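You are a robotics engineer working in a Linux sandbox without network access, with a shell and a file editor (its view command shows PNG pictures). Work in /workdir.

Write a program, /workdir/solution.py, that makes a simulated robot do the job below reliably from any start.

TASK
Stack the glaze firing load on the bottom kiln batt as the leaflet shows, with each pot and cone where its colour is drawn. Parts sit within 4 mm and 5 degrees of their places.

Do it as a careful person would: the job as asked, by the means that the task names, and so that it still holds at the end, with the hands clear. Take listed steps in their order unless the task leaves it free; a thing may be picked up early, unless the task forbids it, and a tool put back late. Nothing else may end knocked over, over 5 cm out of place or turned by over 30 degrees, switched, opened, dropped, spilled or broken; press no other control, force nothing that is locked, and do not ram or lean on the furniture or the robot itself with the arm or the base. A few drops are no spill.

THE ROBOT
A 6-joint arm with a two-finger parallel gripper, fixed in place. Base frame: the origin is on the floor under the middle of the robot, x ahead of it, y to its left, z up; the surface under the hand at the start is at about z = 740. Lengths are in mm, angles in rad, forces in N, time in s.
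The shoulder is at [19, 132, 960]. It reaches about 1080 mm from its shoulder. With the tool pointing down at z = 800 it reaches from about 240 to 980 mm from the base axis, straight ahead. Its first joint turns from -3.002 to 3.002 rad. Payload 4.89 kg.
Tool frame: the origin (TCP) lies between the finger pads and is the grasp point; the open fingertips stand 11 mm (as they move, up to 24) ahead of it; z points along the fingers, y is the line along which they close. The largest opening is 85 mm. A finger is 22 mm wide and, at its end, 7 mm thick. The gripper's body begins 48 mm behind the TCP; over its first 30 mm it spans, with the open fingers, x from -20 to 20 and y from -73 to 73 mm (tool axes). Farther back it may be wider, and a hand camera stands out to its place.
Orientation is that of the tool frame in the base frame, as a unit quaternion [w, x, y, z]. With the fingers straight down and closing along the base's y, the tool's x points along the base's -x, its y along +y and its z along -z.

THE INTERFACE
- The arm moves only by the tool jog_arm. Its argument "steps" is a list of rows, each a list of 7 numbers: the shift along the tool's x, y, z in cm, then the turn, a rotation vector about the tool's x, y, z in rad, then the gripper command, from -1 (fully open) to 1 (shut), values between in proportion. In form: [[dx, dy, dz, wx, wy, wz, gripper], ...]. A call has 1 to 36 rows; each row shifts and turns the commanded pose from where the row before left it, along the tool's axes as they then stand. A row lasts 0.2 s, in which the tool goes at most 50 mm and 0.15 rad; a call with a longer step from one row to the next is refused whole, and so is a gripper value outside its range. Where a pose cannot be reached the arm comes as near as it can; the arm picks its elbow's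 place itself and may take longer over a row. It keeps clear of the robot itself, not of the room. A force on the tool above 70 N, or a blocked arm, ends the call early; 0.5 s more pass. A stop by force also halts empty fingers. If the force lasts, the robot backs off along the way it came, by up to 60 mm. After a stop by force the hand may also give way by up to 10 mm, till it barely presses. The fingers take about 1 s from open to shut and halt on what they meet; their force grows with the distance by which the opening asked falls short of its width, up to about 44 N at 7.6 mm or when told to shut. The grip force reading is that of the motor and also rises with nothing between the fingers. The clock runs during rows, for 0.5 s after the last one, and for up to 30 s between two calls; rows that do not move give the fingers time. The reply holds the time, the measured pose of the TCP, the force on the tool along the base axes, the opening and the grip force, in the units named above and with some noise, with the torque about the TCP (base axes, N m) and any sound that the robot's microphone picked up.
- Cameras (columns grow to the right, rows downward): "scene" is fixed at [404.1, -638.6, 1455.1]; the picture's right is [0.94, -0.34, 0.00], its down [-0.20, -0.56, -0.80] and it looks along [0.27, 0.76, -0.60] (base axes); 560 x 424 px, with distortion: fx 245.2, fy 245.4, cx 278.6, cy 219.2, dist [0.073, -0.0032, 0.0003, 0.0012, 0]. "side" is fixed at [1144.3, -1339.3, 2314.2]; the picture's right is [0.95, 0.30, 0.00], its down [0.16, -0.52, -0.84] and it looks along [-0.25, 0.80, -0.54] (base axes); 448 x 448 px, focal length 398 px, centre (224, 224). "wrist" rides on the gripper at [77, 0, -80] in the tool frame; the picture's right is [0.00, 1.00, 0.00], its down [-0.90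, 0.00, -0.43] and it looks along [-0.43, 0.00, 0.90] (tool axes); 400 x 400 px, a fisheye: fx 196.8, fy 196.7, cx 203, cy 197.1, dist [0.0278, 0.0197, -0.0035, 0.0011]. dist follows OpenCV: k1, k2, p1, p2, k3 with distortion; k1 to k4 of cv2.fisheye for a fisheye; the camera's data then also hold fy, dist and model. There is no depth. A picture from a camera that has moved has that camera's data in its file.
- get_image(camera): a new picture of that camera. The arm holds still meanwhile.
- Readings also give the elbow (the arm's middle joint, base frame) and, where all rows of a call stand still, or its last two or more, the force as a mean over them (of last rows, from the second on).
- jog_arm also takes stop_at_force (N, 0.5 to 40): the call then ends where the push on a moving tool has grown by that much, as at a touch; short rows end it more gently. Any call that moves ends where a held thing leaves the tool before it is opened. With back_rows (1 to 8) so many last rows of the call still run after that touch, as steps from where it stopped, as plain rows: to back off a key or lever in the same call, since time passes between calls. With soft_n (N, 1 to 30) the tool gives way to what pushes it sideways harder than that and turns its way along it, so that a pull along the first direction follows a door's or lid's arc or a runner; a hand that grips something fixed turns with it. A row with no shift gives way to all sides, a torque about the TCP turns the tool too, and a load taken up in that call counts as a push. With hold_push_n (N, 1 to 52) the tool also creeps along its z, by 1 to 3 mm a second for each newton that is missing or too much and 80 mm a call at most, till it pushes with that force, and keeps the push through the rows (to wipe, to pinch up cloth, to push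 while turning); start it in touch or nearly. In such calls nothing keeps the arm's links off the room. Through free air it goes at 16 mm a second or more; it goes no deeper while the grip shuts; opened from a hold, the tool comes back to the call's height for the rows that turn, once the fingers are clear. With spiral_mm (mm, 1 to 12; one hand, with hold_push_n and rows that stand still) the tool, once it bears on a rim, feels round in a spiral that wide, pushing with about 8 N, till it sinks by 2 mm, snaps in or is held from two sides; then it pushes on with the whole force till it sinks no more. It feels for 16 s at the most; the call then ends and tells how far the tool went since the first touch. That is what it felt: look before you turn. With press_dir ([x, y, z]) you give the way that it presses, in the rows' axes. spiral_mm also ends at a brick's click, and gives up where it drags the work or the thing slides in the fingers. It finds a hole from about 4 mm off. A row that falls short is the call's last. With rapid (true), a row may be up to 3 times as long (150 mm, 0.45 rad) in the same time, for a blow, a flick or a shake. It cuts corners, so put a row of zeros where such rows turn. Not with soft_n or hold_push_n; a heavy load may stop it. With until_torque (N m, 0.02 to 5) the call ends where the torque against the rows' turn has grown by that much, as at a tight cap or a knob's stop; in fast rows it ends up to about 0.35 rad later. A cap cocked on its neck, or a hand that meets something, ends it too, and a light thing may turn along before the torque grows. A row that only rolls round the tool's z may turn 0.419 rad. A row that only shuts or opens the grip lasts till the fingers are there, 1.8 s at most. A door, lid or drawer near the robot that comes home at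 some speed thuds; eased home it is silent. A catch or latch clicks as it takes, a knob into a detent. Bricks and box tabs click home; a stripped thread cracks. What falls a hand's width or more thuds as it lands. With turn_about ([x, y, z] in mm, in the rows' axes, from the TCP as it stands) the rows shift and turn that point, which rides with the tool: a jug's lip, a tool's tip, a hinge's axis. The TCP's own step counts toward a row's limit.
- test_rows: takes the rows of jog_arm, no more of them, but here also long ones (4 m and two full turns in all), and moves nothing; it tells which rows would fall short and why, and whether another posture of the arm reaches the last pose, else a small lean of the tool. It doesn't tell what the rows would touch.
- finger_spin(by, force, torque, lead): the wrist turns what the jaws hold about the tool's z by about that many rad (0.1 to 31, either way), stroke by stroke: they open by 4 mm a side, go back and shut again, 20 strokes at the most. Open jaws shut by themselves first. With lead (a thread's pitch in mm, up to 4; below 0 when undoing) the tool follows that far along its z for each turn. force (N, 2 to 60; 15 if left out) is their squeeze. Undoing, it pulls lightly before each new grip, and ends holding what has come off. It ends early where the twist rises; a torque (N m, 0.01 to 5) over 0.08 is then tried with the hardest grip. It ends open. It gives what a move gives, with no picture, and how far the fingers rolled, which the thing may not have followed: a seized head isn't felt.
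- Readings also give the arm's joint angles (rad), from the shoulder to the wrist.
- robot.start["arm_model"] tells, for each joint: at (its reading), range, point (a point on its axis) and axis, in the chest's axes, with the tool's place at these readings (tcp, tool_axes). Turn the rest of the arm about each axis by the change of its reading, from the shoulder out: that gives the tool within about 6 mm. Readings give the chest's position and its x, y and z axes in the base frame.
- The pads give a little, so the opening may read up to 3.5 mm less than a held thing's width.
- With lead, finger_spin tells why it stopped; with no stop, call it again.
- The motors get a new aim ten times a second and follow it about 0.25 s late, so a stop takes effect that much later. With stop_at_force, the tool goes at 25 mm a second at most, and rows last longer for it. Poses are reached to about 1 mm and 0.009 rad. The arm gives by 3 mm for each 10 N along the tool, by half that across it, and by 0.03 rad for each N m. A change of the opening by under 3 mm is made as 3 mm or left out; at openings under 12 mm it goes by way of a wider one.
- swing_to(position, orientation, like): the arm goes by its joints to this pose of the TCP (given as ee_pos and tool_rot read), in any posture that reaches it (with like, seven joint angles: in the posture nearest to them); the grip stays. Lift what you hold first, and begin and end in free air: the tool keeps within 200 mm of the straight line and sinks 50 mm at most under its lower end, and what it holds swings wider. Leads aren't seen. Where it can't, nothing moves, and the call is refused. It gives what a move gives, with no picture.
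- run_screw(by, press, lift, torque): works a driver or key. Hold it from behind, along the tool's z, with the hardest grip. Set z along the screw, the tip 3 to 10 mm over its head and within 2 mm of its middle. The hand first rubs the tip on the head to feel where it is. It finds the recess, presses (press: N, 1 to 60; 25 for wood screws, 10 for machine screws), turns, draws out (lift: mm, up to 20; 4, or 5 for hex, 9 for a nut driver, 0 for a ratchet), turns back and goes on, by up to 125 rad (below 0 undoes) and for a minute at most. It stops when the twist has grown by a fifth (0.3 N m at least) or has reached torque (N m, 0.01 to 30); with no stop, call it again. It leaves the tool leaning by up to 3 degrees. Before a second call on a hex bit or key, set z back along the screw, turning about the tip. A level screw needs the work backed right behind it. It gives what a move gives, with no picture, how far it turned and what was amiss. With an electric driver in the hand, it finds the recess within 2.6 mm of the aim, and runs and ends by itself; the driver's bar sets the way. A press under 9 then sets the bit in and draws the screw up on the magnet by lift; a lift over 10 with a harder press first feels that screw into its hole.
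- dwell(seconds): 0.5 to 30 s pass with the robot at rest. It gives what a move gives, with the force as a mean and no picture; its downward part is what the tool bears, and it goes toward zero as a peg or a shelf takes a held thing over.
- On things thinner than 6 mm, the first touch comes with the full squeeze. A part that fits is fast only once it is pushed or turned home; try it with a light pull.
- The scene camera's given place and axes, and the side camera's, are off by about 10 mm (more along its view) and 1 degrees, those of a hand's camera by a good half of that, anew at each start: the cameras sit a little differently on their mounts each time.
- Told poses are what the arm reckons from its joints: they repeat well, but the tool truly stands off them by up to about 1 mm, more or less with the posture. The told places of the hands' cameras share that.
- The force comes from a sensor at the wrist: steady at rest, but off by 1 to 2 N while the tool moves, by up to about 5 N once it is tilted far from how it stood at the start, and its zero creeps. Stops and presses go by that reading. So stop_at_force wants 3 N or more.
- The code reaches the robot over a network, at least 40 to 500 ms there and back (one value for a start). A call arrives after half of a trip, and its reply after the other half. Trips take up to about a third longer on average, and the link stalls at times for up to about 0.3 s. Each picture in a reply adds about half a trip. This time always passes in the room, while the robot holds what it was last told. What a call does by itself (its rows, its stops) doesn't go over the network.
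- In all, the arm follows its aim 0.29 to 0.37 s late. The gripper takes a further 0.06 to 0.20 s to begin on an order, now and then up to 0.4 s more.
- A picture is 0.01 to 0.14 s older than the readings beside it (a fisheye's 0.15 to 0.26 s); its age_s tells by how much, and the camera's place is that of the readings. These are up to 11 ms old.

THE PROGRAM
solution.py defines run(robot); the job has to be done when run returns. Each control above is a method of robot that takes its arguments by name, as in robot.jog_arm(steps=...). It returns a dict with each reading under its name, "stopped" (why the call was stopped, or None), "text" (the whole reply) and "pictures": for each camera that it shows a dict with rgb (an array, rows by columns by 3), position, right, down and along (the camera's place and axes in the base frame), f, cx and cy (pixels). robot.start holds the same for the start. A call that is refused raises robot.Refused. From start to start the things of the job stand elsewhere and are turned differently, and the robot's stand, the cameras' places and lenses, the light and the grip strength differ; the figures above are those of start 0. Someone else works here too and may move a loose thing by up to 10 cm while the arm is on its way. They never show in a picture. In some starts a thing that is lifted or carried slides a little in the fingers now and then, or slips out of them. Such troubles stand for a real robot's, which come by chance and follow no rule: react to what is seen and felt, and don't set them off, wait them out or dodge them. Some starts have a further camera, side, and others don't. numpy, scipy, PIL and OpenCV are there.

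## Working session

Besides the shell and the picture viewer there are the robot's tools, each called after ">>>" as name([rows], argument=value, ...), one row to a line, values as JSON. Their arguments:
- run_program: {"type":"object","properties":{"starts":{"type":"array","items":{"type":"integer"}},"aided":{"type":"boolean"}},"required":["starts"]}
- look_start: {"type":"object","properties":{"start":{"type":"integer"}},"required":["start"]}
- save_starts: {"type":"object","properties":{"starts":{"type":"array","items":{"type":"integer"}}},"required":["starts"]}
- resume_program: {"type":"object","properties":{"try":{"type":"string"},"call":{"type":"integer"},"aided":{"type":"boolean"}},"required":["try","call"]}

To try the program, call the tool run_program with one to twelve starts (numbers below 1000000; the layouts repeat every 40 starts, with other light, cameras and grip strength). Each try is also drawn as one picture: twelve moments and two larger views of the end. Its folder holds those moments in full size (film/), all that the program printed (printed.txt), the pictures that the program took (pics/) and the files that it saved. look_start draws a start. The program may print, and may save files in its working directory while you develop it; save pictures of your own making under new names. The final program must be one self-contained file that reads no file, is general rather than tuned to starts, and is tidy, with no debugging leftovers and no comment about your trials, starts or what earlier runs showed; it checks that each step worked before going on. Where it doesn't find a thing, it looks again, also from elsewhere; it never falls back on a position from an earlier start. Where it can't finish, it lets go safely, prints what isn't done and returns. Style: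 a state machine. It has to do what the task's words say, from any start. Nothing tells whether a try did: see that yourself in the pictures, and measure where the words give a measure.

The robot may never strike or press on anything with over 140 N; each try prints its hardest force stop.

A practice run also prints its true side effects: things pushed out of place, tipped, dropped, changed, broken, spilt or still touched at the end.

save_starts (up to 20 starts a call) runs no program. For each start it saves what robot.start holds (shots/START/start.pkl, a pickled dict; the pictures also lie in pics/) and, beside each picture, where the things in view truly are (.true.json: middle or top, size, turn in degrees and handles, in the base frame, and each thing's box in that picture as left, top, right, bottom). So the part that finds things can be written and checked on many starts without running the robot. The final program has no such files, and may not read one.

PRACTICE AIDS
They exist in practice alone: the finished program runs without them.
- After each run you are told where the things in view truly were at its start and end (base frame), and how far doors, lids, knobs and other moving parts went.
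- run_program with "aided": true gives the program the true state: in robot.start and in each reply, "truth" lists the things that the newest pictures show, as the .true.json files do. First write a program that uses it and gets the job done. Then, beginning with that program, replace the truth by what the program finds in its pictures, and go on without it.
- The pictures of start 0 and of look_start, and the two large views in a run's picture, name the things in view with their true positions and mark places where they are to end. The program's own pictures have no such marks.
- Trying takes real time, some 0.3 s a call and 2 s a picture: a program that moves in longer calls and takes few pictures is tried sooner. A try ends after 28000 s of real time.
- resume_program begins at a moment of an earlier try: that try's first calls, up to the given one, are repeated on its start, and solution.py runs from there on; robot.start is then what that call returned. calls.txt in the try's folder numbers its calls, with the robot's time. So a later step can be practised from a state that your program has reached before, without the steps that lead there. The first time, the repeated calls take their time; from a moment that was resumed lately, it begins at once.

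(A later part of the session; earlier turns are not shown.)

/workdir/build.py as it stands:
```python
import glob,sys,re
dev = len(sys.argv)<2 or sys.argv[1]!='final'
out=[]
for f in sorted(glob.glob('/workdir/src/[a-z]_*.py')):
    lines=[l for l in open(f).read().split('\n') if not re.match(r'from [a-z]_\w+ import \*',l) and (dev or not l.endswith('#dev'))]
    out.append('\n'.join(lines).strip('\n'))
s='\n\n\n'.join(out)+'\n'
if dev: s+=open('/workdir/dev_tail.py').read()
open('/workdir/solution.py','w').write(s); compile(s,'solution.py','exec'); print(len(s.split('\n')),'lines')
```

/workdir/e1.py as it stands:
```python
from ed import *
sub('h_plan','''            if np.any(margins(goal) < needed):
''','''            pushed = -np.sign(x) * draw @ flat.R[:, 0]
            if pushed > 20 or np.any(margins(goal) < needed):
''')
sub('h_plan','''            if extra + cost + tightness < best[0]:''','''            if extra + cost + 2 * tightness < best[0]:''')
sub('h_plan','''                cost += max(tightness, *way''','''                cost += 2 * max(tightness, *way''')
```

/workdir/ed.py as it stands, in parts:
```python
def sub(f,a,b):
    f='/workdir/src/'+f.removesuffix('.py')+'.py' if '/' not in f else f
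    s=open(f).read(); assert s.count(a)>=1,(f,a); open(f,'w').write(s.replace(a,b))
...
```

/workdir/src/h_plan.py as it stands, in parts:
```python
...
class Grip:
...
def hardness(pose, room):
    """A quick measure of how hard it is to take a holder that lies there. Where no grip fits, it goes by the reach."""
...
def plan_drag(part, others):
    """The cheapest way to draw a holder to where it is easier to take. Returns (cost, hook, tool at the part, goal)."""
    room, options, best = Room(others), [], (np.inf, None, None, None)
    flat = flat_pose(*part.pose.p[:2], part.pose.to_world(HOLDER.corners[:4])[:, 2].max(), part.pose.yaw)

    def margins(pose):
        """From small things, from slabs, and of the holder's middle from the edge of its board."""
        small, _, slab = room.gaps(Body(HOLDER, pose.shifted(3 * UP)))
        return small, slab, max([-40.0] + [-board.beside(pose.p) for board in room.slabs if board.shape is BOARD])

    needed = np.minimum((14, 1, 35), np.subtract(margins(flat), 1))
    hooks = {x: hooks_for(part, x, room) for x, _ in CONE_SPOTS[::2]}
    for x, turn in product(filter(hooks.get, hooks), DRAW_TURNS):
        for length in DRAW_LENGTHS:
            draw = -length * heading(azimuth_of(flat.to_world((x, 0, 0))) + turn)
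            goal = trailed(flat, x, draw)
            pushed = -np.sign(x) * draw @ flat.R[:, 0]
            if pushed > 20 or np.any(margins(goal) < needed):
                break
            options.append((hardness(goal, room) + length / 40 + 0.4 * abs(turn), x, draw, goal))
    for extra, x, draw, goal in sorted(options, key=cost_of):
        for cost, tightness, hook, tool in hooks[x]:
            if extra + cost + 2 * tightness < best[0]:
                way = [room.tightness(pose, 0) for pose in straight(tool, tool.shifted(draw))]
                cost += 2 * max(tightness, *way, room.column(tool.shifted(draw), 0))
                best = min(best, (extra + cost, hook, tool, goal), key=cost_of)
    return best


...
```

```bash
cd /workdir && cat src/k_job.py
```

```text
from j_bench import *
# ---------------------------------------------------------------- the job

OVERVIEW_HEIGHT, OVERVIEW_REACH = 1130.0, 640.0
OVERVIEW_TURNS = np.radians([(-15, 90), (20, 90), (55, 90), (40, -90), (5, -90), (-25, -90)])
SURVEY_AIMS = [(-440, -150), (-420, -290), (-280, -290), (-290, -150), (-140, -290),
               (140, -290), (280, -290), (290, -150), (420, -290), (440, -150)]
HOVER, SIGHTING, SQUEEZE, TOUCH, PUSH = 70.0, 32.0, 7.0, 4.0, 10.0
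PROBES = np.vstack([np.zeros((2, 3)), ring(1.1, 0, count=6), ring(2.1, 0, count=10)])
MOST_TROUBLES, MOST_SURVEYS, MOST_INSPECTIONS = 30, 7, 4


class State(Enum):
    OVERVIEW, CALIBRATE, READ, SURVEY, CHOOSE, LOCATE, DRAG, PICK, NUDGE, CARRY, PLACE, RELEASE, CHECK = range(13)
    INSPECT, SEEK, RECOVER, PUT_BACK, FINISH, END = range(13, 19)


class Move:
    """A part's way to its place or, without one, to a spot where it is put aside."""

    def __init__(self, part, place, grip, tool, goal):
        self.part, self.place, self.grip, self.tool, self.goal = part, place, grip, tool, goal
        self.hold, self.former_holds, self.slides = grip.hold, [], 0
        self.short = bool(place) and stands_near(part, goal)

    @property
    def sinks(self):
        return self.place.sinks if self.place else 0.0


class Job:
    """The state machine. Each state is a method that returns the next state."""

    def __init__(self, robot):
        self.arm, self.bench, self.move = Arm(robot), None, None
        self.views, self.shunned = [], []
        self.troubles, self.surveys, self.stuck = 0, 0, 0
        self.step, self.inspections = None, []
        self.amiss, self.just_searched = None, False

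    def run(self):
        state = State.OVERVIEW
        while state is not State.END:
            note("==", state.name)  #dev
            try:
                state = getattr(self, state.name.lower())()
            except Trouble as trouble:
                print(f"{state.name.lower()}: {trouble}")
                self.troubles += 1
                if state is State.FINISH:
                    state = State.END
                else:
                    state = State.RECOVER if self.troubles < MOST_TROUBLES + 4 else State.FINISH

    # ---- helpers

    @property
    def held(self):
        return self.move.part if self.move and self.move.part.held else None

    @property
    def grip_holds(self):
        return self.arm.width > self.arm.opening + 2.0

    def check_grip(self):
        if not self.grip_holds:
            raise Trouble(f"the {self.move.part.kind.name} has left the fingers")

    def travel(self, goal, opening=None):
        """Go to a pose by a clear way; the fingers may change their opening meanwhile. Returns whether there was one."""
        arm, held = self.arm, self.held
        route = find_route(arm.tool, goal, Room(self.bench.obstacles(held)), max(arm.width, opening or 0),
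                           held and (held.shape, self.move.hold))
        if route:
            arm.opening = opening or arm.opening
            arm.follow(route)
        return bool(route)

    def look_at(self, point, distance, seen_from=(), facing=None):
        """A view of a point, or None if there is no place to look from."""
        poses = islice(vantages(self.arm, point, distance, self.bench.obstacles(), seen_from, facing), 0, 12, 4)
        return self.arm.look() if any(self.travel(pose, 85) for pose in poses) else None

    def look_round(self, point, distance, count):
        views = []
        for _ in range(count):
            views += filter(None, [self.look_at(point, distance, [view.place.p for view in views])])
        if not views:
            raise Trouble("there is no place to look from")
        return views

    def sight_base(self, view):
        """Bring the goal up to date with where its base stands."""
        move, bench = self.move, self.bench
        if move.place:
            if not bench.track(bench.only(move.place.base), [view]):
                self.amiss = move.goal.p
                raise Trouble(f"the {move.place.base.name} isn't where it was")
            move.goal = bench.goal(move.place)

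    def sight_load(self):
        """Look where the held part sits in the fingers. Returns whether it has kept its place there."""
        move, view = self.move, self.arm.look()
        self.check_grip()
        part, expected = move.part, view.tool @ move.hold
        seen = find_in_hand(part, view, [*move.former_holds, move.hold], self.bench.things(part))
        note("in hand", seen.give is FIRM, view.tool.to_local(seen.centre) - move.hold.to_world(part.shape.middle), (view.tool.R.T @ rotvec(seen.pose.R @ expected.R.T))[1] * 57.3, seen.support, seen.seen, self.arm.width)  #dev
        if seen.give is SLID:
            move.former_holds.append(move.hold)
        part.pose, move.hold = seen.pose, view.tool.inv() @ seen.pose
        self.sight_base(view)
        snap(view, [part] + ([self.bench.only(move.place.base)] if move.place else []), self.bench.things())  #dev
        shift, swing = apart(expected, seen.pose)
        return shift < 5 and swing < 0.08

    def setting(self):
        """The tool pose that sets the held part at its goal."""
        move = self.move
        return stood_at(move.part.kind, self.arm.tool @ move.hold, move.goal) @ move.hold.inv()

    def offset(self):
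        """From the goal to where the held part is."""
        return (self.arm.tool @ self.move.hold).p - self.move.goal.p

    # ---- getting to know the bench

    def overview(self):
        arm = self.arm
        arm.line(arm.tool.shifted(max(0.0, OVERVIEW_HEIGHT - arm.tool.p[2]) * UP), 1.0, 0)
        for azimuth, turn in OVERVIEW_TURNS + 0.15 * self.troubles:
            spot = (ARM_FOOT + OVERVIEW_REACH * heading(azimuth))[:2]
            arm.follow(swing(arm.tool, Pose(tool_rotation(azimuth + turn), [*spot, OVERVIEW_HEIGHT])))
            self.views.append(arm.look())
        plates = find_plates(self.views, arm.camera)
        if plates is None:
            raise Trouble("the batt and the shelf weren't found")
        arm.camera.calibrated = True
        for view in self.views:
            view.forget()
        leaflet = find_leaflet(self.views, plates)
        if leaflet is None:
            raise Trouble("the leaflet wasn't found")
        self.bench = Bench(plates, leaflet)
        note("plates", plates[0].pose, plates[1].pose, leaflet.pose, plates[0].support, plates[1].support, leaflet.support)  #dev
        return State.CALIBRATE

    def calibrate(self):
        plates, camera = self.bench.plates(), self.arm.camera
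        self.views += self.look_round(plates[0].centre, 200, 4)
        fit(plates, self.views, (4, 3, 2), others=[self.bench.leaflet], camera=camera)
        for plate in plates:
            reseat(plate, nearest_views(self.views, plate.centre, 5))
        fit(plates, self.views, (3, 2, 1.5, 1.5), others=[self.bench.leaflet], camera=camera)
        fit([self.bench.leaflet], self.views)
        camera.cast = colour_cast(plates, self.views)
        for view in self.views:
            view.forget()
        note("plates", plates[0].pose, plates[1].pose, self.bench.leaflet.pose, plates[0].support, plates[1].support, self.arm.camera.error * [1, 1, 1, 57, 57, 57], camera.cast)  #dev
        return State.READ

    def read_spots(self, spots, half_width, seen_from):
        """The colours at spots of the leaflet, in a close view of their own."""
        leaflet = self.bench.leaflet
        for _ in range(2):
            view = self.look_at(leaflet.pose.to_world((*np.mean(spots, 0), 0)), 200, seen_from, leaflet.pose.R[:, 2])
            if view:
                seen_from.append(view.place.p)
                page = Body(LEAFLET, leaflet.pose, NEARLY)
                fit([page], [view])
                snap(view, [page], [])  #dev
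                colours = drawn_colours(view, page, spots, half_width)
                if colours is not None and page.support > 0.3:
                    return colours
        raise Trouble("the leaflet can't be seen well")

    def read(self):
        lower_eyes, upper_eyes = [], []
        for _ in range(3):
            lower = self.read_spots(DRAWN_LOWER_POTS, 3.0, lower_eyes)
            upper = self.read_spots(DRAWN_UPPER_POTS + DRAWN_CONES, 0.7, upper_eyes)
            pots, cones = name_pots(np.vstack([lower, upper[:2]]), self.arm.camera.cast), name_cones(upper[2:])
            note("read", pots, cones, upper[2:])  #dev
            if pots and cones:
                self.bench.places = places_for(pots, cones)
                return State.SURVEY
        raise Trouble("the leaflet's colours aren't plain")

    def survey(self):
        """Look over the whole bench; each time from a little elsewhere."""
        bench, views, first = self.bench, [], not self.bench.fixtures
        aside = (0, 130, -40, 60)[self.surveys % 4]
        self.surveys += 1
        for x, y in SURVEY_AIMS:
            point = bench.area.to_world((x + np.sign(x) * max(aside, 0), y + aside, BOARD_Z))
            views += filter(None, [self.look_at(point, 270, [view.place.p for view in views[-2:]])])
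        frame, size = bench.area @ flat_pose(0, -180, 0), (1200, 720)
        if first:
            views, self.views = views + self.views, []
            fit(bench.plates(), views, others=[bench.leaflet], camera=self.arm.camera)
            note("camera", self.arm.camera.error * [1, 1, 1, 57, 57, 57], *[p.pose for p in bench.plates()])  #dev
            bench.boards = find_boards(views, frame, size, bench.things())
            bench.fixtures = [Body(BATTENS, bench.only(SHELVES).pose)]
            note("boards", *[(b.pose, b.support) for b in bench.boards])  #dev
        else:
            frame, size = bench.area @ flat_pose(0, -50, 0), (1400, 1000)
        bench.scan(views, frame, size)
        if first:
            bench.add_rack()
        return State.CHOOSE

    def seek(self):
        """Look closely round the spot where something is amiss; over the whole bench if that doesn't clear it up."""
        bench = self.bench
        point = np.array([*self.amiss[:2], max(bench.floors(self.amiss, 0)) + 15])
        self.troubles, self.amiss = self.troubles + 1, None
        views = self.look_round(point, 250, 3)
        if any(plate.kind is BATTS and plate.beside(point) < 70 for plate in bench.plates()):
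            bench.review(views)
        bench.scan(views, flat_pose(*point[:2], 0), (380, 380))
        self.just_searched = True
        return State.SURVEY if bench.lacking() and self.surveys < 4 else State.CHOOSE

    # ---- moving one part

    def choose(self):
        bench, self.move = self.bench, None
        places = bench.open_places()
        pairs = [(place, part) for place in places for part in bench.loose() if place.takes(part)]
        for place, part in pairs:
            if part.give is STANDING and sits_at(part, bench.goal(place), min(place.tolerance, CLOSE_SHIFT)):
                bench.fill(place, part)
                return State.CHOOSE
        batt_known = any(plate.kind is BATTS for plate in bench.plates())
        missing = (places and not pairs) or not batt_known
        if self.troubles > MOST_TROUBLES or self.stuck > 3 or (missing and self.surveys >= MOST_SURVEYS):
            self.step = GIVEN_UP
            return State.INSPECT if batt_known and GIVEN_UP not in self.inspections else State.FINISH
        if missing:
            return State.SURVEY
        before, self.step = self.step, places[0].step if places else DONE
        if self.step in (SHELF_STEP, DONE) and self.step != before and self.inspections.count(self.step) < MOST_INSPECTIONS:
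            return State.INSPECT
        if not places:
            return State.FINISH
        pairs.sort(key=lambda pair: self.urgency(*pair))
        blockers = [bench.blockers(part, bench.goal(place)) for place, part in pairs]
        self.move = (self.early_move(places)
                     or self.direct_move([pair for pair, others in zip(pairs, blockers) if not others])
                     or (self.move_aside(blockers[0][0]) if blockers[0] else self.move_aside(*pairs[0][::-1])))
        self.stuck = 0 if self.move else self.stuck + 1
        if not self.move:
            self.amiss = pairs[0][1].centre
            raise Trouble(f"there is no grip for {pairs[0][0]}")
        return State.LOCATE

    def urgency(self, place, part):
        """Parts that lie on the batt come first, then upright ones, and of those the nearest."""
        on_batt = self.bench.only(BATTS).beside(part.centre) < 0
        return not on_batt, part.pose.tilt > 0.7, np.linalg.norm(part.pose.p - self.bench.goal(place).p)

    def early_move(self, places):
        """Pots on the shelf may bar the arm's way to a far holder: a move that fetches it nearer first, or None."""
        bench = self.bench
        pots = [Body(POT, bench.goal(place)) for place in places if place.kind is POTS and place.base is SHELVES]
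        place = next(place for place in bench.places if place.kind is HOLDERS)
        holder = next((part for part in bench.loose() if place.takes(part)), None)
        if holder is None or len(pots) < len(SHELF_POT_SPOTS):
            return None
        cost = plan_move(holder, [(0.0, bench.goal(place))], grips_for(HOLDERS), bench.obstacles(holder) + pots)[0]
        note("look ahead", cost)  #dev
        return self.move_aside(holder, place) if cost > 4 else None

    def direct_move(self, pairs):
        """An easy move of one of the parts to its place, else the least hard one, else None."""
        bench, best = self.bench, (np.inf, None)
        for place, part in pairs:
            cost, *plan = plan_move(part, [(0.0, bench.goal(place))], grips_for(part.kind), bench.obstacles(part),
                                    self.shunned)
            note("plan", place, part.pose, cost, plan[0] and (*plan[0].sort[0][1:], *plan[0].sort[1:], joints_for(plan[1])))  #dev
            best = min(best, (cost, (part, place, *plan)), key=cost_of)
            if cost < 5:
                break
        return best[1] and Move(*best[1])

    def move_aside(self, part, place=None):
        """A move that gets a part out of the way, or to a spot from which it can go to its place. Else None."""
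        others, grips = self.bench.obstacles(part), grips_for(part.kind)
        goals = [(plan_move(part.copy(pose), [(0.0, self.bench.goal(place))], grips, others)[0] if place else 0.0, pose)
                 for pose in self.bench.resting_poses(part)]
        goals = [(min(cost, 20.0), pose) for cost, pose in goals]
        cost, *plan = plan_move(part, goals, grips + rough_grips_for(part.kind), others, self.shunned)
        note("plan aside", part.kind.name, cost, plan[0] and (*plan[0].sort[0][1:], *plan[0].sort[1:], plan[0].rough, plan[0].opening, joints_for(plan[1]), plan[2]))  #dev
        if part.kind is HOLDERS and part.pose.tilt < 0.25 and (cost == np.inf or plan[0].skew > 0.3):
            drag = plan_drag(part, others)
            cost, *plan = drag if drag[0] < np.inf else (cost, *plan)
            note("plan drag", drag[0], drag[1] and (drag[1].spot, drag[2], joints_for(drag[2]), drag[3]))  #dev
        return Move(part, None, *plan) if cost < np.inf else None

    def locate(self):
        """From above the part, see that it and its neighbours are still there, and aim exactly."""
        move, bench = self.move, self.bench
        part, hover = move.part, move.tool.shifted(HOVER * UP)
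        self.shunned.append(move.grip)
        wide = Room(bench.obstacles()).tightness(hover, 85) < 2
        if not ((wide and self.travel(hover, 85)) or self.travel(hover, move.grip.opening)):
            raise Trouble(f"there is no clear way to the {part.kind.name}")
        self.shunned.pop()
        self.amiss, view = part.centre, self.arm.look()
        seen = settle(part.copy(give=standing_give(part)), [view], bench.things(part))
        there = seen.support > 0.2 and seen.match > 0.2
        found = there and seen.support > 0.35 and np.linalg.norm(seen.centre - part.centre) < 5
        shares = [colour_inside(other, [view], bench.things(other)) for other in bench.loose()
                  if np.linalg.norm(other.centre - part.centre) < 170]
        moved = any(len(share) > 25 and np.mean(share) < 0.15 for share in shares)
        note("locate", seen.centre - part.centre, seen.support, seen.match, seen.seen, [np.mean(s) for s in shares if len(s) > 25])  #dev
        snap(view, [seen], bench.things(part))  #dev
        if not there:
            bench.empty_spots += [part.centre] * self.just_searched
        if (moved or not found) and not (self.just_searched and there):
            return State.SEEK
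        if right_way_round(seen, [view], bench.things(part)) is not seen.pose:
            part.pose, self.amiss = right_way_round(seen, [view], bench.things(part)), None
            raise Trouble("the prop lies the other way round")
        if found:
            pose = stood_at(part.kind, part.pose, seen.pose)
            move.tool, part.pose = pose @ part.pose.inv() @ move.tool, pose
        if move.short:
            self.sight_base(view)
        self.just_searched = False
        return State.DRAG if isinstance(move.grip, Hook) else State.PICK

    def drag(self):
        """Hook the shut fingertips into a hole of a holder that is too far for a grip, and draw it nearer."""
        move, arm = self.move, self.arm
        arm.set_opening(move.grip.opening)
        arm.line(move.tool.shifted((HOVER - 10) * UP), still=1)
        arm.feel([move.tool.shifted((HOVER - 20) * UP), move.tool.shifted(-2 * UP)], TOUCH, 10)
        note("hooked", move.tool.inv() @ arm.tool, arm.tool.p - move.tool.p, arm.force)  #dev
        if arm.leant or arm.tool.p[2] > move.tool.p[2] + 6:
            raise Trouble("the fingertips didn't get down to the holder freely")
        draw = move.goal.to_world(move.grip.spot) - move.part.pose.to_world(move.grip.spot)
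        arm.feel([arm.tool.shifted(draw + HOOK_PLAY * unit(draw))], PUSH)
        note("dragged", bool(arm.stopped), arm.tool.p - move.tool.p, arm.force)  #dev
        move.part.pose, self.amiss = move.goal, move.goal.p
        arm.line(arm.tool.shifted(HOVER * UP), still=0)
        return State.SEEK

    def pick(self):
        move, arm = self.move, self.arm
        part, grip, arm.opening = move.part, move.grip, move.grip.opening
        self.shunned.append(grip)
        arm.line(move.tool.shifted((HOVER - 10) * UP), still=1)
        to_floor = 3.0 * (part.kind is CONES and grip.rough)
        arm.feel([move.tool.shifted((HOVER - 20) * UP), move.tool.shifted(-to_floor * UP)], 6.0)
        if arm.leant or arm.tool.p[2] > move.tool.p[2] + 3:
            raise Trouble(f"the hand didn't get down to the {part.kind.name} freely")
        arm.set_opening(grip.width - SQUEEZE)
        note("gripped", move.tool.inv() @ arm.tool, arm.force, arm.width, arm.grip_force)  #dev
        if part.kind is CONES and not grip.rough:
            self.square_up()
        if not (self.grip_holds or grip.rough):
            self.bench.empty_spots.append(part.centre)
        if not self.grip_holds or arm.width > (grip.opening - 4 if grip.rough else grip.width + 2.5):
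            raise Trouble(f"the fingers shut to {arm.width:.0f} mm on the {part.kind.name}")
        move.hold = grip.hold.shifted(arm.tool.to_local(move.tool.p) * [1, 0, 1])
        if move.short:
            self.shunned.pop()
            return State.NUDGE
        if arm.feel([arm.tool.shifted(20 * UP)], 20.0) and self.grip_holds:
            arm.feel([move.tool], TOUCH)
            raise Trouble(f"the {part.kind.name} is caught")
        part.held, self.amiss = True, None
        self.shunned.pop()
        self.check_grip()
        arm.line(arm.tool.shifted((HOVER - 20) * UP), still=0)
        return State.CARRY

    def square_up(self):
        """A cone that is caught by two edges reads too wide; turn the fingers till a pad lies flat on it."""
        move, arm, way = self.move, self.arm, 1
        for _ in range(4):
            width, pose = arm.width, move.part.pose
            twist = np.pi / 6 - np.arccos(min(width / CONE_SIDE, 1))
            if twist < 0.045 or width > CONE_SIDE + 1:
                return
            move.part.pose = pose @ flat_pose(0, 0, 0, way * twist)
            move.tool = move.part.pose @ pose.inv() @ move.tool
            arm.set_opening(move.grip.width + 7)
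            arm.feel([move.tool], 6.0)
            arm.set_opening(move.grip.width - SQUEEZE)
            note("squared", way * twist * 57.3, arm.width)  #dev
            way = way if arm.width < width else -way

    def nudge(self):
        """Slide a part that stands close to its place into it, with what it bears."""
        for _ in range(3):
            tool = self.setting().shifted(0.5 * UP)
            if np.linalg.norm(self.offset()[:2]) < 0.45 and apart(self.arm.tool, tool)[1] < 0.012:
                break
            self.arm.feel([tool], TOUCH, 20)
        note("nudged", self.offset())  #dev
        return State.RELEASE

    def carry(self):
        move = self.move
        room, goal = Room(self.bench.obstacles(move.part), 2.0), move.goal.shifted(4.0 * move.grip.rough * UP)
        _, tool = best_setting(move.part.kind, goal, move.grip, room, move.hold, self.arm.joints[5])
        if tool is None:
            raise Trouble(f"the {move.part.kind.name} can't be set down in this grip")
        self.check_grip()
        if not self.travel(tool.shifted((move.sinks + (60 if move.grip.skew else SIGHTING)) * UP)):
            raise Trouble(f"there is no clear way for the {move.part.kind.name}")
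        self.check_grip()
        return State.PLACE

    def place(self):
        move, arm = self.move, self.arm
        if not (move.grip.skew or self.sight_load()) and move.slides < 3:
            move.slides += 1
            return State.CARRY
        if move.sinks > 7:
            self.insert()
            return State.RELEASE
        tool = self.setting()
        arm.feel([tool.shifted(rise * UP) for rise in (move.sinks + 18, move.sinks + 6, -6)], TOUCH, 10)
        note("touch", bool(arm.stopped), self.offset(), arm.force)  #dev
        self.check_grip()
        if self.offset()[2] > 2.5 and move.slides < 2:
            move.slides += 1
            arm.line(arm.tool.shifted(12 * UP))
            return State.PLACE
        if self.offset()[2] > 10 and not move.grip.skew:
            raise Trouble(f"the {move.part.kind.name} met something on its way down")
        return State.RELEASE

    def release(self):
        move, arm = self.move, self.arm
        pose = arm.tool @ move.hold
        arm.set_opening(move.grip.let_go)
        self.bench.shift(move.part, pose.shifted((move.goal.p[2] - pose.p[2]) * UP))
        move.part.held, self.amiss = False, move.part.centre
        arm.line(arm.tool.shifted(HOVER * UP))
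        return State.CHECK

    def insert(self):
        """Lower the part into or over its seat; where it meets the rim, look again and probe round the spot."""
        move, arm = self.move, self.arm
        for index, probe in enumerate(PROBES):
            if index < 2 or index % 6 == 2:
                arm.line(self.setting().shifted((move.sinks + (SIGHTING if index in (1, 8) else 6)) * UP))
                self.sight_load()
                if apart(arm.tool, self.setting())[1] > 0.012:
                    arm.line(self.setting().shifted((move.sinks + 6) * UP), still=1)
            for _ in range(3):
                shift = probe + (move.sinks + 3) * UP - self.offset()
                if np.linalg.norm(shift[:2]) < 0.45:
                    break
                arm.jog([arm.tool.shifted(max(shift[2], 0) * UP), arm.tool.shifted(shift)], 1)
            arm.feel([arm.tool.shifted(-(self.offset()[2] + 5) * UP)], TOUCH if move.part.kind is CONES else PUSH, 30)
            note("probe", index, bool(arm.stopped), self.offset(), arm.force)  #dev
            self.check_grip()
            height = self.offset()[2]
            if height < 0.42 * move.sinks:
                return
            if height > move.sinks + 3.5 and index > 1:
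                break
            arm.jog([arm.tool.shifted(max(2.0, move.sinks + 3 - height) * UP)])
        raise Trouble(f"the {move.part.kind.name} doesn't go home")

    def check(self):
        """See that the part that was let go stands where it should. A cone's turn is left to the inspection."""
        move, bench = self.move, self.bench
        part, view = move.part, self.arm.look()
        self.sight_base(view)
        give = UNTURNED if part.kind is CONES and move.place else STANDING
        seen = settle(part.copy(stood_at(part.kind, part.pose, move.goal), give), [view], bench.things(part))
        note("check", move.goal.inv() @ seen.pose, seen.support, seen.seen)  #dev
        snap(view, [seen], bench.things(part))  #dev
        if seen.support < 0.35:
            return State.SEEK
        part.pose, part.give, self.amiss = seen.pose, STANDING if seen.pose.tilt < 0.1 else LOOSE, None
        if move.place:
            move.place.tries += 1
            if sits_at(part, move.goal, move.place.tolerance):
                bench.fill(move.place, part)
                return State.CHOOSE
        self.troubles += 1 if move.place else 0.5
        return State.CHOOSE

    def inspect(self):
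        """Look the load over: before the shelf hides its lower level, and at the end, done or not."""
        bench = self.bench
        self.inspections.append(self.step)
        self.amiss = bench.only(BATTS).centre + (95 if bench.shelved() else 20) * UP
        views = self.look_round(self.amiss, 220, 3)
        if any(place.part for place in bench.places if place.kind is CONES):
            views += self.look_round(bench.only(HOLDERS).centre + 25 * UP, 150, 3)
        if not bench.review(views):
            return State.SEEK
        self.amiss = None
        return State.CHOOSE

    # ---- when things go wrong, and the end

    def recover(self):
        """Get the hand free and clear, then look at what is amiss."""
        arm, move, held = self.arm, self.move, self.held
        if not (self.bench and self.bench.places):
            return State.FINISH if self.troubles > 3 else State.READ if self.bench else State.OVERVIEW
        if held and self.grip_holds:
            arm.line(arm.tool.shifted(20 * UP), still=0)
            if move.place:
                self.shunned.append(move.grip)
                held.pose, self.step = arm.tool @ move.hold, None
                room = Room(self.bench.obstacles(held))
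                for goal in self.bench.resting_poses(held):
                    if best_setting(held.kind, goal, move.grip, room, move.hold)[1] is not None:
                        move.place, move.goal = None, goal
                        return State.CARRY
            return State.PUT_BACK
        if held:
            self.amiss = arm.tool.p
            self.bench.forget(held)
        self.move = None
        if move:
            arm.set_opening(max(arm.opening, move.grip.opening))
            arm.line(arm.tool.shifted(np.clip(move.tool.p[2] + HOVER - arm.tool.p[2], 25, HOVER) * UP), still=0)
        return State.CHOOSE if self.amiss is None else State.SEEK

    def put_back(self):
        """Set the held part down where it came from."""
        arm, move = self.arm, self.move
        if not self.travel(move.tool.shifted(40 * UP)):
            raise Trouble(f"there is no clear way back for the {move.part.kind.name}")
        arm.feel([move.tool.shifted(-3 * UP)], TOUCH, 15)
        move.part.pose = arm.tool @ move.hold
        arm.set_opening(move.grip.opening)
        move.part.held, self.amiss = False, move.part.centre
        arm.line(arm.tool.shifted(HOVER * UP), still=0)
        return State.SEEK

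    def finish(self):
        """Say what isn't done, let go of what may still be held, and take the hand clear."""
        arm, places = self.arm, self.bench.places if self.bench else []
        for place in places:
            if not place.part:
                print("Not done:", place)
        if not places:
            print("Not done: nothing was stacked.")
        if self.held:
            arm.feel([Pose(arm.tool.R, [*arm.tool.p[:2], TABLE_Z])], TOUCH)
            arm.set_opening(self.move.grip.opening)
        arm.line(raised(arm.tool, OVERVIEW_HEIGHT - 80) or arm.tool, 1.0)
        if places and all(place.part for place in places):
            print("The load is stacked.")
        return State.END


def run(robot):
    Job(robot).run()
```

```bash
cd /workdir && cat src/j_bench.py src/i_arm.py
```

```text
from i_arm import *
# ---------------------------------------------------------------- what is known of the bench

KIT = ([(BATTS, "white", 1), (SHELVES, "white", 1)] + [(POTS, colour, 1) for colour in POT_COLOURS]
       + [(HOLDERS, "terracotta", 1), (SETTERS, "white", 3), (PROPS, "white", 3)]
       + [(CONES, colour, 1) for colour in ("red", "white", "grey")])
SHELF_STEP, DONE, GIVEN_UP = 5, 9, -1
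STANDING = np.array([8, 8, 0.02, 1e-4, 1e-4, 0.2])
STEADY = np.array([1.0, 1.0, 0.02, 1e-4, 1e-4, 0.006])
UNTURNED = np.array([8, 8, 0.02, 1e-4, 1e-4, 0.008])
NEARLY = np.array([8, 8, 0.5, 0.02, 0.02, 0.2])
HOLDER_SHIFT, CLOSE_SHIFT, MOST_SHIFT, MOST_TURN = 1.0, 2.0, 3.3, np.radians(4.5)


class Place:
    """Where a part of the load belongs, on the base that bears it; it sinks so far into or over that."""

    def __init__(self, step, kind, colour, base, spot, height, sinks=0.0):
        self.step, self.kind, self.colour, self.base = step, kind, colour, base
        self.offset, self.sinks = flat_pose(*spot, height), sinks
        self.part, self.seat, self.tries = None, None, 0

    def __str__(self):
        return f"step {self.step}: {self.colour} {self.kind.name} at {self.offset.p[:2].tolist()} on the {self.base.name}"

    @property
    def tolerance(self):
        """How far off its part may be seen; the more often it was set, the more is put down to the seeing."""
        return min((HOLDER_SHIFT if self.kind is HOLDERS else CLOSE_SHIFT) + 0.4 * self.tries, MOST_SHIFT)

    def takes(self, part):
        return part.kind is self.kind and part.colour == self.colour

    def rests_on(self, other):
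        return self.base is other.kind or (self.kind is POTS and other.kind is SETTERS and self.base is BATTS
                                           and np.allclose(self.offset.p[:2], other.offset.p[:2]))


def places_for(pots, cones):
    """The leaflet's steps, given the colours that it shows."""
    return ([Place(2, SETTERS, "white", BATTS, spot, BATT_THICK) for spot in SETTER_SPOTS]
            + [Place(3, POTS, colour, BATTS, spot, BATT_THICK + SETTER_FLOOR, 6) for colour, spot in zip(pots, SETTER_SPOTS)]
            + [Place(4, PROPS, "white", BATTS, spot, BATT_THICK, 9) for spot in STUD_SPOTS]
            + [Place(SHELF_STEP, SHELVES, "white", BATTS, (0, 0), BATT_THICK + PROP_HEIGHT, 7.5)]
            + [Place(6, POTS, colour, SHELVES, spot, SHELF_THICK) for colour, spot in zip(pots[3:], SHELF_POT_SPOTS)]
            + [Place(7, HOLDERS, "terracotta", SHELVES, HOLDER_SPOT, SHELF_THICK)]
            + [Place(8, CONES, colour, HOLDERS, spot, HOLDER_FLOOR, 12) for colour, spot in zip(cones, CONE_SPOTS)])


def stood_at(kind, pose, goal):
    """The pose at the goal that a part of this kind gets to with the least turning."""
    upright = Pose(rot(unit(np.cross(pose.R[:, 2], goal.R[:, 2])) * angle_between(pose.R[:, 2], goal.R[:, 2])) @ pose.R)
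    turn = (goal.inv() @ upright).yaw
    return goal @ flat_pose(0, 0, 0, turn if kind.period == ROUND else turn - wrap(turn, kind.period))


def sits_at(part, goal, tolerance):
    """Whether a part and its hollows are at their goal. Its hole places a cone better than it is seen."""
    proper, spots = stood_at(part.kind, part.pose, goal), [(0, 0, 0), *HOLLOWS.get(part.shape, (None, []))[1]]
    shift = np.linalg.norm(part.pose.to_world(spots) - proper.to_world(spots), axis=1).max()
    return shift < tolerance * (2.25 if part.kind is CONES else 1) and apart(part.pose, proper)[1] < MOST_TURN


def stands_near(part, goal):
    """Whether a part can be slid to its goal."""
    shift, turn = apart(part.pose, stood_at(part.kind, part.pose, goal))
    return part.give is STANDING and abs(part.pose.p[2] - goal.p[2]) < 2 and shift < 15 and turn < 0.3


def standing_give(part):
    return STANDING if part.give is STANDING else NEARLY


class Bench:
    """The things found so far, and the places of the load."""

    def __init__(self, plates, leaflet):
        self.parts, self.leaflet, self.boards, self.fixtures, self.places = list(plates), leaflet, [], [], []
        self.area, self.empty_spots = flat_pose(*leaflet.pose.p[:2], 0, leaflet.pose.yaw), []
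        self.fence = Body(FENCE, self.area.shifted(TABLE_Z * UP))

    # ---- what is where

    def only(self, kind):
        return next(part for part in self.parts if part.kind is kind)

    def plates(self):
        return [part for part in self.parts if part.kind in (BATTS, SHELVES)]

    def things(self, but=None):
        """What may stand in the way of a look."""
        return [body for body in [self.leaflet, *self.parts] if body is not but]

    def obstacles(self, but=None):
        return [*self.things(but), *self.boards, *self.fixtures, self.fence]

    def within(self, point):
        """Whether a point lies on this job's stretch of the bench."""
        x, y, _ = self.area.to_local(point)
        return abs(x) < 620 and -560 < y < 280 and LEAST_REACH < reach_of(point) < MOST_REACH

    def place_of(self, part):
        return next((place for place in self.places if place.part is part), None)

    def loose(self):
        return [part for part in self.parts if part.kind is not BATTS and not part.held and not self.place_of(part)]

    def shelved(self):
        return any(place.part for place in self.places if place.kind is SHELVES)

    def open_places(self):
        """The empty places of the first step that isn't done."""
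        empty = [place for place in self.places if not place.part]
        return [place for place in empty if place.step == empty[0].step]

    def lacking(self):
        counts = [(kind, colour, count - sum(part.kind is kind and part.colour == colour for part in self.parts))
                  for kind, colour, count in KIT]
        return [entry for entry in counts if entry[2] > 0]

    def goal(self, place):
        """Where a place lies. The shelf goes by where the props stand; its load makes up most of the shelf's error."""
        base = self.only(place.base)
        props = [other.seat.p - other.offset.p for other in self.places if other.kind is PROPS and other.part]
        if place.kind is SHELVES and props:
            return base.pose @ place.offset.shifted(np.mean(props, axis=0) * LEVEL_PART)
        below = self.place_of(base) if place.base is SHELVES else None
        if below:
            error = (below.offset @ place.offset).p - (below.seat @ place.offset).p
            return base.pose @ place.offset.shifted(0.8 * error * LEVEL_PART)
        return base.pose @ place.offset

    def floors(self, point, margin):
        """The heights that a loose part within a margin of a point may stand at."""
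        plates = [plate for plate in self.plates() if plate.beside(point) < margin]
        covered = any(slab.beside(point) < -margin for slab in plates + self.boards)
        boarded = len(self.boards) < 2 or any(board.beside(point) < margin for board in self.boards)
        return [TABLE_Z] * (not covered) + [BOARD_Z] * boarded + [plate.top for plate in plates]

    def blockers(self, part, goal):
        """The loose parts that lie on a part or take up the room at its goal."""
        others = [(other, other.pose.to_world(other.shape.skin)) for other in self.loose()
                  if other is not part and not (rides_on(other, part) and stands_near(part, goal))]
        column = [Body(part.shape, goal.shifted(rise * UP)) for rise in (30, 0, -25, -50)]
        return [other for other, skin in others
                if (other.bottom > part.bottom + 2 and part.gap(skin).min() < 1.5)
                or any(body.gap(skin).min() < 2 for body in column)]

    # ---- keeping the record

    def fill(self, place, part):
        goal = self.goal(place)
        part.pose = part.pose @ flat_pose(0, 0, 0, goal.yaw - stood_at(part.kind, part.pose, goal).yaw)
        place.part, place.seat = part, self.only(place.base).pose.inv() @ part.pose

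    def vacate(self, place):
        """The place's part, and all that it bears, count as loose again."""
        place.part = None
        for other in self.places:
            if other.part and other.rests_on(place):
                self.vacate(other)

    def shift(self, part, pose):
        """Note a part's new pose; what it bears goes along."""
        for other in self.loose():
            if rides_on(other, part):
                other.pose = pose @ part.pose.inv() @ other.pose
        part.pose = pose
        for place in self.places:
            if place.part and place.base is part.kind:
                self.shift(place.part, pose @ place.seat)

    def forget(self, part):
        """The part's whereabouts are no longer known."""
        for place in self.places:
            if place.part is part or (place.part and place.base is part.kind):
                self.vacate(place)
        self.parts.remove(part)

    def add_rack(self):
        """The rack shows by the row of cones that it holds."""
        feet = np.array([part.pose.p for part in self.loose() if part.kind is CONES and part.pose.tilt < 0.2])
        if len(feet) == 3:
            _, spreads, directions = np.linalg.svd(feet[:, :2] - feet[:, :2].mean(0))
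            if spreads[1] < 5:
                self.fixtures.append(Body(RACK, flat_pose(*feet.mean(0)[:2], BOARD_Z, np.arctan2(*directions[0, ::-1]))))

    # ---- bringing the record up to date with new views

    def track(self, base, views):
        """Fit a part that bears others anew. Returns whether it is still about where it was."""
        seen = settle(base.copy(give=STANDING if base.kind is HOLDERS else STEADY), views, self.things(base))
        note("track", base.kind.name, base.pose.inv() @ seen.pose, seen.support, seen.seen)  #dev
        if seen.seen > 40 and seen.support > 0.33:
            self.shift(base, seen.pose)
        return seen.seen <= 40 or seen.support > 0.33

    def review(self, views):
        """Fit the top plate and its load anew; a part that is off its place counts as loose. Returns whether all showed."""
        plain, shelved = True, self.shelved()
        plate = self.only(SHELVES if shelved else BATTS)
        if not self.track(plate, views):
            self.forget(plate)
            return False
        for place in self.places:
            if place.part and not (shelved and place.step <= SHELF_STEP):
                part, goal = place.part, self.goal(place)
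                seen = settle(part.copy(give=STANDING), views, self.things(part))
                note("review", place, goal.inv() @ seen.pose, seen.support, seen.seen)  #dev
                if seen.seen > 60 and seen.support > 0.28 and sits_at(seen, goal, max(place.tolerance, CLOSE_SHIFT) + 0.3):
                    self.shift(part, seen.pose)
                    self.fill(place, part)
                elif seen.seen > 60:
                    self.shift(part, seen.pose if seen.support > SURE else part.pose)
                    self.vacate(place)
                    plain &= seen.support > SURE
        return plain

    def recheck(self, views, point, radius):
        """Fit the loose parts round a point anew. Those that don't show plainly are forgotten and returned."""
        doubtful = []
        for part in self.loose():
            near, others = nearest_views(views, part.centre, 4, self.things()), self.things(part)
            if near and np.linalg.norm((part.centre - point)[:2]) < radius:
                seen, unmoved = polish(part.copy(give=LOOSE), near, others), refine(part, near, others)
                note("recheck", part.colour, part.kind.name, seen.pose, seen.score, seen.seen, unmoved.score)  #dev
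                if part.give is STANDING and unmoved.score > max(0.7 * seen.score, 1.3 * self.needed(part)):
                    self.shift(part, unmoved.pose)
                elif seen.seen > 50:
                    self.forget(part)
                    seen.views = near
                    sure = self.best_of([seen], 1) if seen.score > SURE else []
                    self.parts += sure
                    doubtful += [] if sure else [seen]
        return doubtful

    def grounded(self, part):
        """A found part, slid along the line of sight onto its floor should that fit. None if it rests on nothing."""
        part.pose = right_way_round(part, part.views, self.things())
        resting = part.bottom < BOARD_Z + 6 or min(Room(self.obstacles()).gaps(part)) < 6
        options = [part.copy()] if resting and part.bottom > TABLE_Z - 6 else []
        sight = sum(unit(view.place.p - part.centre) for view in part.views)
        for rest, floor in product(part.kind.rests, self.floors(part.centre, 15) + self.seats(part)):
            pose = rest.like(part.pose, floor)
            rise = pose.to_world(part.shape.middle)[2] - part.centre[2]
            if abs(pose.tilt - part.pose.tilt) < 0.25 and abs(rise) < 9:
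                start = part.copy(pose.shifted(rise / sight[2] * sight * LEVEL_PART), STANDING)
                options.append(refine(start, part.views, self.things()))
        doubt = 0.7 if part.kind is CONES else 0.85
        return max(options, key=lambda one: one.score * (1 if one.give is STANDING else doubt), default=None)

    def seats(self, part):
        """The heights of the seats for this sort of part that lie close to it."""
        bases = {other.kind for other in self.parts}
        goals = [self.goal(place).p for place in self.places if place.kind is part.kind and place.base in bases]
        on_battens = [SHELF_REST_Z] * (part.kind is SHELVES)
        return [goal[2] for goal in goals if np.linalg.norm((goal - part.pose.p)[:2]) < 5] + on_battens

    def needed(self, part):
        """The score by which a part counts as found; it is higher near a spot where the fingers shut on nothing."""
        return FOUND * 1.5 ** sum(np.linalg.norm(part.centre - spot) < 100 for spot in self.empty_spots)

    def best_of(self, candidates, count):
        """The surest candidates that rest on something and have their space to themselves."""
        chosen = []
        for part in sorted(candidates, key=lambda one: -one.rank):
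            needed = self.needed(part)
            if len(chosen) < count and part.score > needed and part.seen > 50 and self.within(part.centre) and not any(
                    overlap(part, other) for other in self.things() + chosen):
                part = self.grounded(part)
                if part and part.score > 0.85 * needed:
                    chosen.append(part)
                    note("found", part.colour, part.kind.name, part.pose, part.score, part.seen, part.give is STANDING)  #dev
        return chosen

    def search(self, volume, kind, colour, count, doubtful):
        """Up to count parts of a kind and colour: by their colour and, for small white ones, by their outline."""
        known, floors = self.things(), self.floors(volume.frame.p, volume.xs[-1]) + [SHELF_REST_Z] * (kind is SHELVES)
        candidates = fit_guesses(volume.guesses(kind, colour, known, floors, count + 2), kind, colour, volume.views, known)
        candidates += [part for part in doubtful if part.kind is kind and part.colour == colour]
        found = self.best_of(candidates, count)
        if sum(part.score > 0.9 * SURE for part in found) < count and colour == "white" and kind not in (BATTS, SHELVES):
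            tiles = [Pose(tile.R, [*tile.p[:2], floor])
                     for tile in volume.tiles(colour, [body for body in known if body not in self.plates()])
                     for floor in self.floors(tile.p, TILE / 2)]
            guesses = outline_guesses(volume.views, tiles, kind, known, count + 4)
            candidates += fit_guesses(guesses, kind, colour, volume.views, known)
            note("outline", kind.name, len(tiles), *[(round(s, 2), p[0]) for s, p in guesses[:4]])  #dev
            found = self.best_of(candidates, count)
        note("candidates", colour, kind.name, *[(p.pose, p.support, p.match) for p in candidates if p.score > 0.18])  #dev
        return found

    def scan(self, views, frame, size):
        """Check the loose parts on a stretch of the bench, and search it for those that are lacking."""
        doubtful = self.recheck(views, frame.p, max(size) / 2)
        heights = np.arange(TABLE_Z + 5.5, max(self.floors(frame.p, max(size) / 2)) + 63, 9)
        volume = Volume(views, frame, size, 4, heights)
        for kind, colour, count in self.lacking():
            cones, found = [part for part in self.loose() if part.kind is CONES], []
            if kind is CONES and cones and max(size) > 600:
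                around = Volume(views, flat_pose(*cones[0].centre[:2], 0), (280, 280), 4, heights)
                found = self.search(around, kind, colour, count, doubtful)
            self.parts += found or self.search(volume, kind, colour, count, doubtful)

    # ---- room to put a part aside

    def free_spots(self, part):
        """Level spots on the boards or beside them with room for a part and the hand, the best first."""
        room, spots = Room(self.things(part) + self.fixtures), []
        for x, y in product(range(-480, 481, 20), range(-380, -59, 20)):
            point = self.area.to_world((x, y, 0))
            edge = min((board.beside(point) for board in self.boards), default=np.inf)
            point[2] = BOARD_Z if edge < 0 else TABLE_Z
            clearance, reach = room.tree.query(point + 15 * UP)[0], reach_of(point)
            ours = edge < (100 if x < 330 else 0) and not any(plate.beside(point) < 0 for plate in self.plates())
            if ours and part.shape.radius < min(abs(edge), clearance - 12) and 550 < reach < 880:
                spots.append((abs(reach - 720) / 5 - min(clearance, 110.0) + 30 * (edge > 0), point))
        chosen = []
        for _, point in sorted(spots, key=cost_of):
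            if all(np.linalg.norm(point - other) > 70 for other in chosen):
                chosen.append(point)
        return chosen[:3]

    def resting_poses(self, part):
        """Ways to put a part aside: upright, or else on its side with its top towards the robot."""
        upright, lying = [], []
        for point in self.free_spots(part):
            out = azimuth_of(point)
            upright += [flat_pose(*point, out + turn) for turn in np.arange(0, part.kind.period + 0.01, 0.53)]
            if part.kind in (POTS, PROPS, CONES, HOLDERS) and part.pose.tilt > 0.7:
                rest = part.kind.rests[1]
                for turn in (0.0, 0.9, -0.9):
                    lying.append(rest.pose(out + np.pi + turn - np.arctan2(rest.R[1, 2], rest.R[0, 2])).shifted(point))
        return upright + lying
from h_plan import *
# ---------------------------------------------------------------- driving the robot


class Trouble(Exception):
    """A move or a check did not work out."""


class Arm:
    """The robot's controls, in terms of tool poses and openings."""

    def __init__(self, robot):
        self.robot, self.opening = robot, 85.0
        self.read(robot.start)
        self.camera = Camera(robot.start["pictures"]["wrist"], self.tool)

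    def read(self, reply):
        self.tool = Pose(rotation_of(reply["tool_rot"]), reply["ee_pos"])
        self.joints = np.delete(reply["joint angles"], 2)
        self.width, self.stopped = float(reply["width"]), reply.get("stopped")
        self.leant = "leant on" in reply.get("text", "")
        self.force, self.grip_force = np.array(reply["ft_force"], float), float(reply["finger_force"])  #dev

    def jog(self, poses, still=0, **options):
        """Go through the poses, one a row. Returns why the arm stopped early, or None."""
        poses, command = [*poses, *[poses[-1]] * still], float(np.clip(1 - 2 * self.opening / 85, -1, 1))
        for first in range(0, len(poses), 36):
            chunk = [self.tool, *poses[first:first + 36]]
            rows = [[*(a.to_local(b.p) / 10).tolist(), *rotvec(a.R.T @ b.R).tolist(), command]
                    for a, b in zip(chunk, chunk[1:])]
            try:
                self.read(self.robot.jog_arm(steps=rows, **options))
            except self.robot.Refused as refusal:
                raise Trouble(f"a move was refused ({refusal})") from refusal
            if self.stopped:
                break
        return self.stopped

    def follow(self, path, pace=1.0, still=3):
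        """Run along a path, speeding up and slowing down gently."""
        path = [self.tool, *path]
        rows = np.cumsum([0] + [max(np.divide(apart(a, b), (43 * pace, 0.135 * pace))) + 1e-6
                                for a, b in zip(path, path[1:])])
        count = int(rows[-1]) + 3
        speeds = np.minimum(np.minimum(np.arange(count) + 1, count - np.arange(count)), 3)
        places = np.interp(np.cumsum(speeds) / speeds.sum() * rows[-1], rows, np.arange(len(path)))
        poses = [between(path[int(place)], path[min(int(place) + 1, len(path) - 1)], place % 1) for place in places]
        if self.jog(poses, still):
            raise Trouble(self.stopped)
        if apart(self.tool, path[-1])[0] > 9:
            raise Trouble("the arm fell short of a pose")

    def line(self, goal, pace=0.6, still=3):
        self.follow(straight(self.tool, goal), pace, still)

    def feel(self, waypoints, force, slow=0.0):
        """Go through waypoints, the last stretch slowly, till the tool meets something. Returns whether it did."""
        poses, end = [], waypoints[-1]
        for a, b in zip([self.tool, *waypoints], waypoints):
            count = int(max(np.divide(apart(a, b), (1.2, 0.01)))) + 1
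            poses += [between(a, b, (index + 1) / count) for index in range(count)]
        return bool(self.jog([pose for index, pose in enumerate(poses)
                              if index % 4 == 3 or apart(pose, end)[0] <= slow + 1e-6], stop_at_force=force))

    def set_opening(self, opening):
        if opening != self.opening:
            self.opening = opening
            self.jog([self.tool], 1)

    def look(self):
        picture = self.robot.get_image(camera="wrist")["pictures"]["wrist"]
        self.camera.note(picture, self.tool)
        return View(picture, self.camera, self.width)
```

```bash
cd /workdir && export OMP_NUM_THREADS=1 OPENBLAS_NUM_THREADS=1 && python - <<'E'
from ed import *
sub('src/h_plan.py','''            pushed = -np.sign(x) * draw @ flat.R[:, 0]
            if pushed > 20 or np.any(margins(goal) < needed):
                break
            options.append((hardness(goal, room) + length / 40 + 0.4 * abs(turn), x, draw, goal))
''','''            if np.any(margins(goal) < needed):
                break
            pushed = max(-np.sign(x) * draw @ flat.R[:, 0] - 20, 0)
            options.append((hardness(goal, room) + length / 40 + pushed / 20 + 0.4 * abs(turn), x, draw, goal))
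''')
E
(python t_drag.py 2.2 020_start1106 020_start1106@212 020_start1106@238 020_start1101 020_start1095 020_start1089 020_start1088 > v/d1.txt 2>&1 &
python t_drag.py 3.6 020_start1106 020_start1106@212 020_start1106@238 020_start1083 019_start1042 018_start1036 018_start1018 017_start131 016_start35 014_start65 > v/d2.txt 2>&1; wait); cat v/d1.txt v/d2.txt; cat ed.py
```

```text
020_start1106 [960.0, 425.0] 106 | drag -36.0 [-25.0, -83.0] z 11 -> [945.0, 344.0] 89 gap 9 | aside 4.0 True 49 gap 4 | then 0.7 21 s
020_start1106 [938.0, 413.0] 86 | drag 36.0 [11.0, -51.0] z 11 -> [943.0, 363.0] 77 gap 13 | aside 2.8 True 49 gap 6 | then 0.7 18 s
020_start1106 [921.0, 405.0] 97 | drag 36.0 [41.0, -53.0] z 11 -> [948.0, 353.0] 75 gap 31 | aside 2.1 False 42 gap 15 | then 0.7 17 s
020_start1101 [939.0, 507.0] 104 | drag -36.0 [-41.0, -52.0] z 14 -> [911.0, 455.0] 83 gap 4 | drag -36.0 [-8.0, -4.0] z 11 -> [905.0, 451.0] 79 gap 24 | then 3.7 20 s
020_start1095 [1001.0, 314.0] -101 | drag 36.0 [-37.0, 5.0] z 11 -> [975.0, 316.0] -118 gap 24 | then 3.3 31 s
020_start1089 [928.0, 517.0] 80 | drag -36.0 [-37.0, -3.0] z 11 -> [901.0, 511.0] 63 gap 14 | then 3.2 9 s
020_start1088 [994.0, 428.0] -163 | drag 36.0 [-16.0, -66.0] z 14 -> [970.0, 375.0] -139 gap 4 | then 3.2 3 s
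020_start1106 [960.0, 425.0] 106 | drag -36.0 [-25.0, -83.0] z 11 -> [943.0, 344.0] 93 gap 9 | drag 36.0 [37.0, -56.0] z 11 -> [971.0, 288.0] 79 gap 29 | drag -36.0 [-16.0, -5.0] z 11 -> [958.0, 283.0] 74 gap 29 | then 3.0 41 s
020_start1106 [938.0, 413.0] 86 | drag 36.0 [11.0, -51.0] z 11 -> [945.0, 363.0] 80 gap 13 | aside 2.3 False 42 gap 9 | then 0.7 18 s
020_start1106 [921.0, 405.0] 97 | drag 36.0 [41.0, -53.0] z 11 -> [953.0, 352.0] 83 gap 31 | drag -36.0 [-9.0, 1.0] z 11 -> [946.0, 352.0] 80 gap 27 | aside 1.8 False 42 gap 8 | then 0.7 30 s
020_start1083 [918.0, 410.0] 110 | drag -36.0 [-34.0, -15.0] z 11 -> [891.0, 398.0] 98 gap 46 | then 3.3 14 s
019_start1042 [927.0, 430.0] 147 | drag 36.0 [-24.0, -13.0] z 11 -> [905.0, 422.0] 155 gap 41 | then 2.3 13 s
018_start1036 [982.0, 310.0] 121 | drag -36.0 [-64.0, -19.0] z 11 -> [931.0, 295.0] 98 gap 14 | aside 3.4 True 49 gap 27 | then 0.8 18 s
018_start1018 [439.0, 948.0] -164 | drag 36.0 [43.0, -75.0] z 11 -> [473.0, 888.0] -134 gap 4 | then 2.8 6 s
017_start131 [918.0, 448.0] 117 | drag -36.0 [-47.0, -22.0] z 11 -> [882.0, 429.0] 100 gap 34 | aside 2.8 True 49 gap 26 | then 0.8 18 s
016_start35 [934.0, 356.0] 124 | drag 36.0 [-10.0, -36.0] z 11 -> [929.0, 324.0] 134 gap 33 | then 2.9 12 s
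014_start65 [940.0, 480.0] -102 | drag 36.0 [-33.0, -17.0] z 11 -> [913.0, 462.0] -111 gap 13 | then 3.2 10 s
def sub(f,a,b):
    f='/workdir/src/'+f.removesuffix('.py')+'.py' if '/' not in f else f
    s=open(f).read(); assert s.count(a)>=1,(f,a); open(f,'w').write(s.replace(a,b))
def between(f,a,b,new):
    f='/workdir/src/'+f.removesuffix('.py')+'.py' if '/' not in f else f
    s=open(f).read(); i=s.index(a); j=s.index(b,i+1) if b else len(s); open(f,'w').write(s[:i]+new+s[j:])
```

```bash
cd /workdir && export OMP_NUM_THREADS=1 OPENBLAS_NUM_THREADS=1 && python build.py && cp -r src src_021 && ls runs | tail -20 && tail -30 solution.py
```

```text
2492 lines
018_start1018
018_start1021
018_start1026
018_start1036
019_start1040
019_start1042
019_start1043
019_start1044
019_start1046
019_start1055
019_start1067
019_start1069
020_start1083
020_start1085
020_start1088
020_start1089
020_start1093
020_start1095
020_start1101
020_start1106
    if a[0] == "==" and JOB.bench: _STATES.append((len(_LOG), a[1], _state(JOB)))
    if os.environ.get("LOUD"): print(_NOTES[-1], flush=True)
def snap(view, bodies, others, zoom=2):
    im = cv2.resize(view.rgb.astype(np.uint8)[:, :, ::-1], None, fx=zoom, fy=zoom, interpolation=cv2.INTER_CUBIC).copy()
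    for b in bodies:
        _, px, _, k = visible_contour(b, view, in_the_way(others, b, view.place.p))
        for p, kk in zip((px + .5) * zoom - .5, k):
            cv2.circle(im, tuple((p * 16).round().astype(int)), 12, [(0, 0, 255), (255, 0, 255), (0, 200, 0)][kk], -1, cv2.LINE_AA, 4)
    _SN.append(("s%03d" % len(_LOG), cv2.imencode(".jpg", im, [1, 88])[1]))
class _Rec:
    def __init__(s, r): s.r, s.start, s.Refused = r, r.start, r.Refused
    def __getattr__(s, n):
        def f(**k):
            o = getattr(s.r, n)(**k); _LOG.append((n, k, o)); return o
        return f
_print = print
def print(*a, **k):
    _NOTES.append("%3d PRINT " % len(_LOG) + " ".join(map(str, a))); _print(*a)
def run(robot):
    global JOB
    try:
        JOB = Job(_Rec(robot)); JOB.run()
    except Exception as e:
        if type(e).__name__ == "Stop": raise
        print(traceback.format_exc()[-600:])
    finally:
        if not os.environ.get("LOUD"):
            open("notes.txt", "w").write("\n".join(_NOTES) + "\n")
            pickle.dump((robot.start, _LOG, _SN), open("log.pkl", "wb")); pickle.dump(_STATES, open("states.pkl", "wb"))
            _print("calls", len(_LOG), "real", round(time.time() - _T0), "cpu", round(time.process_time()))
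```

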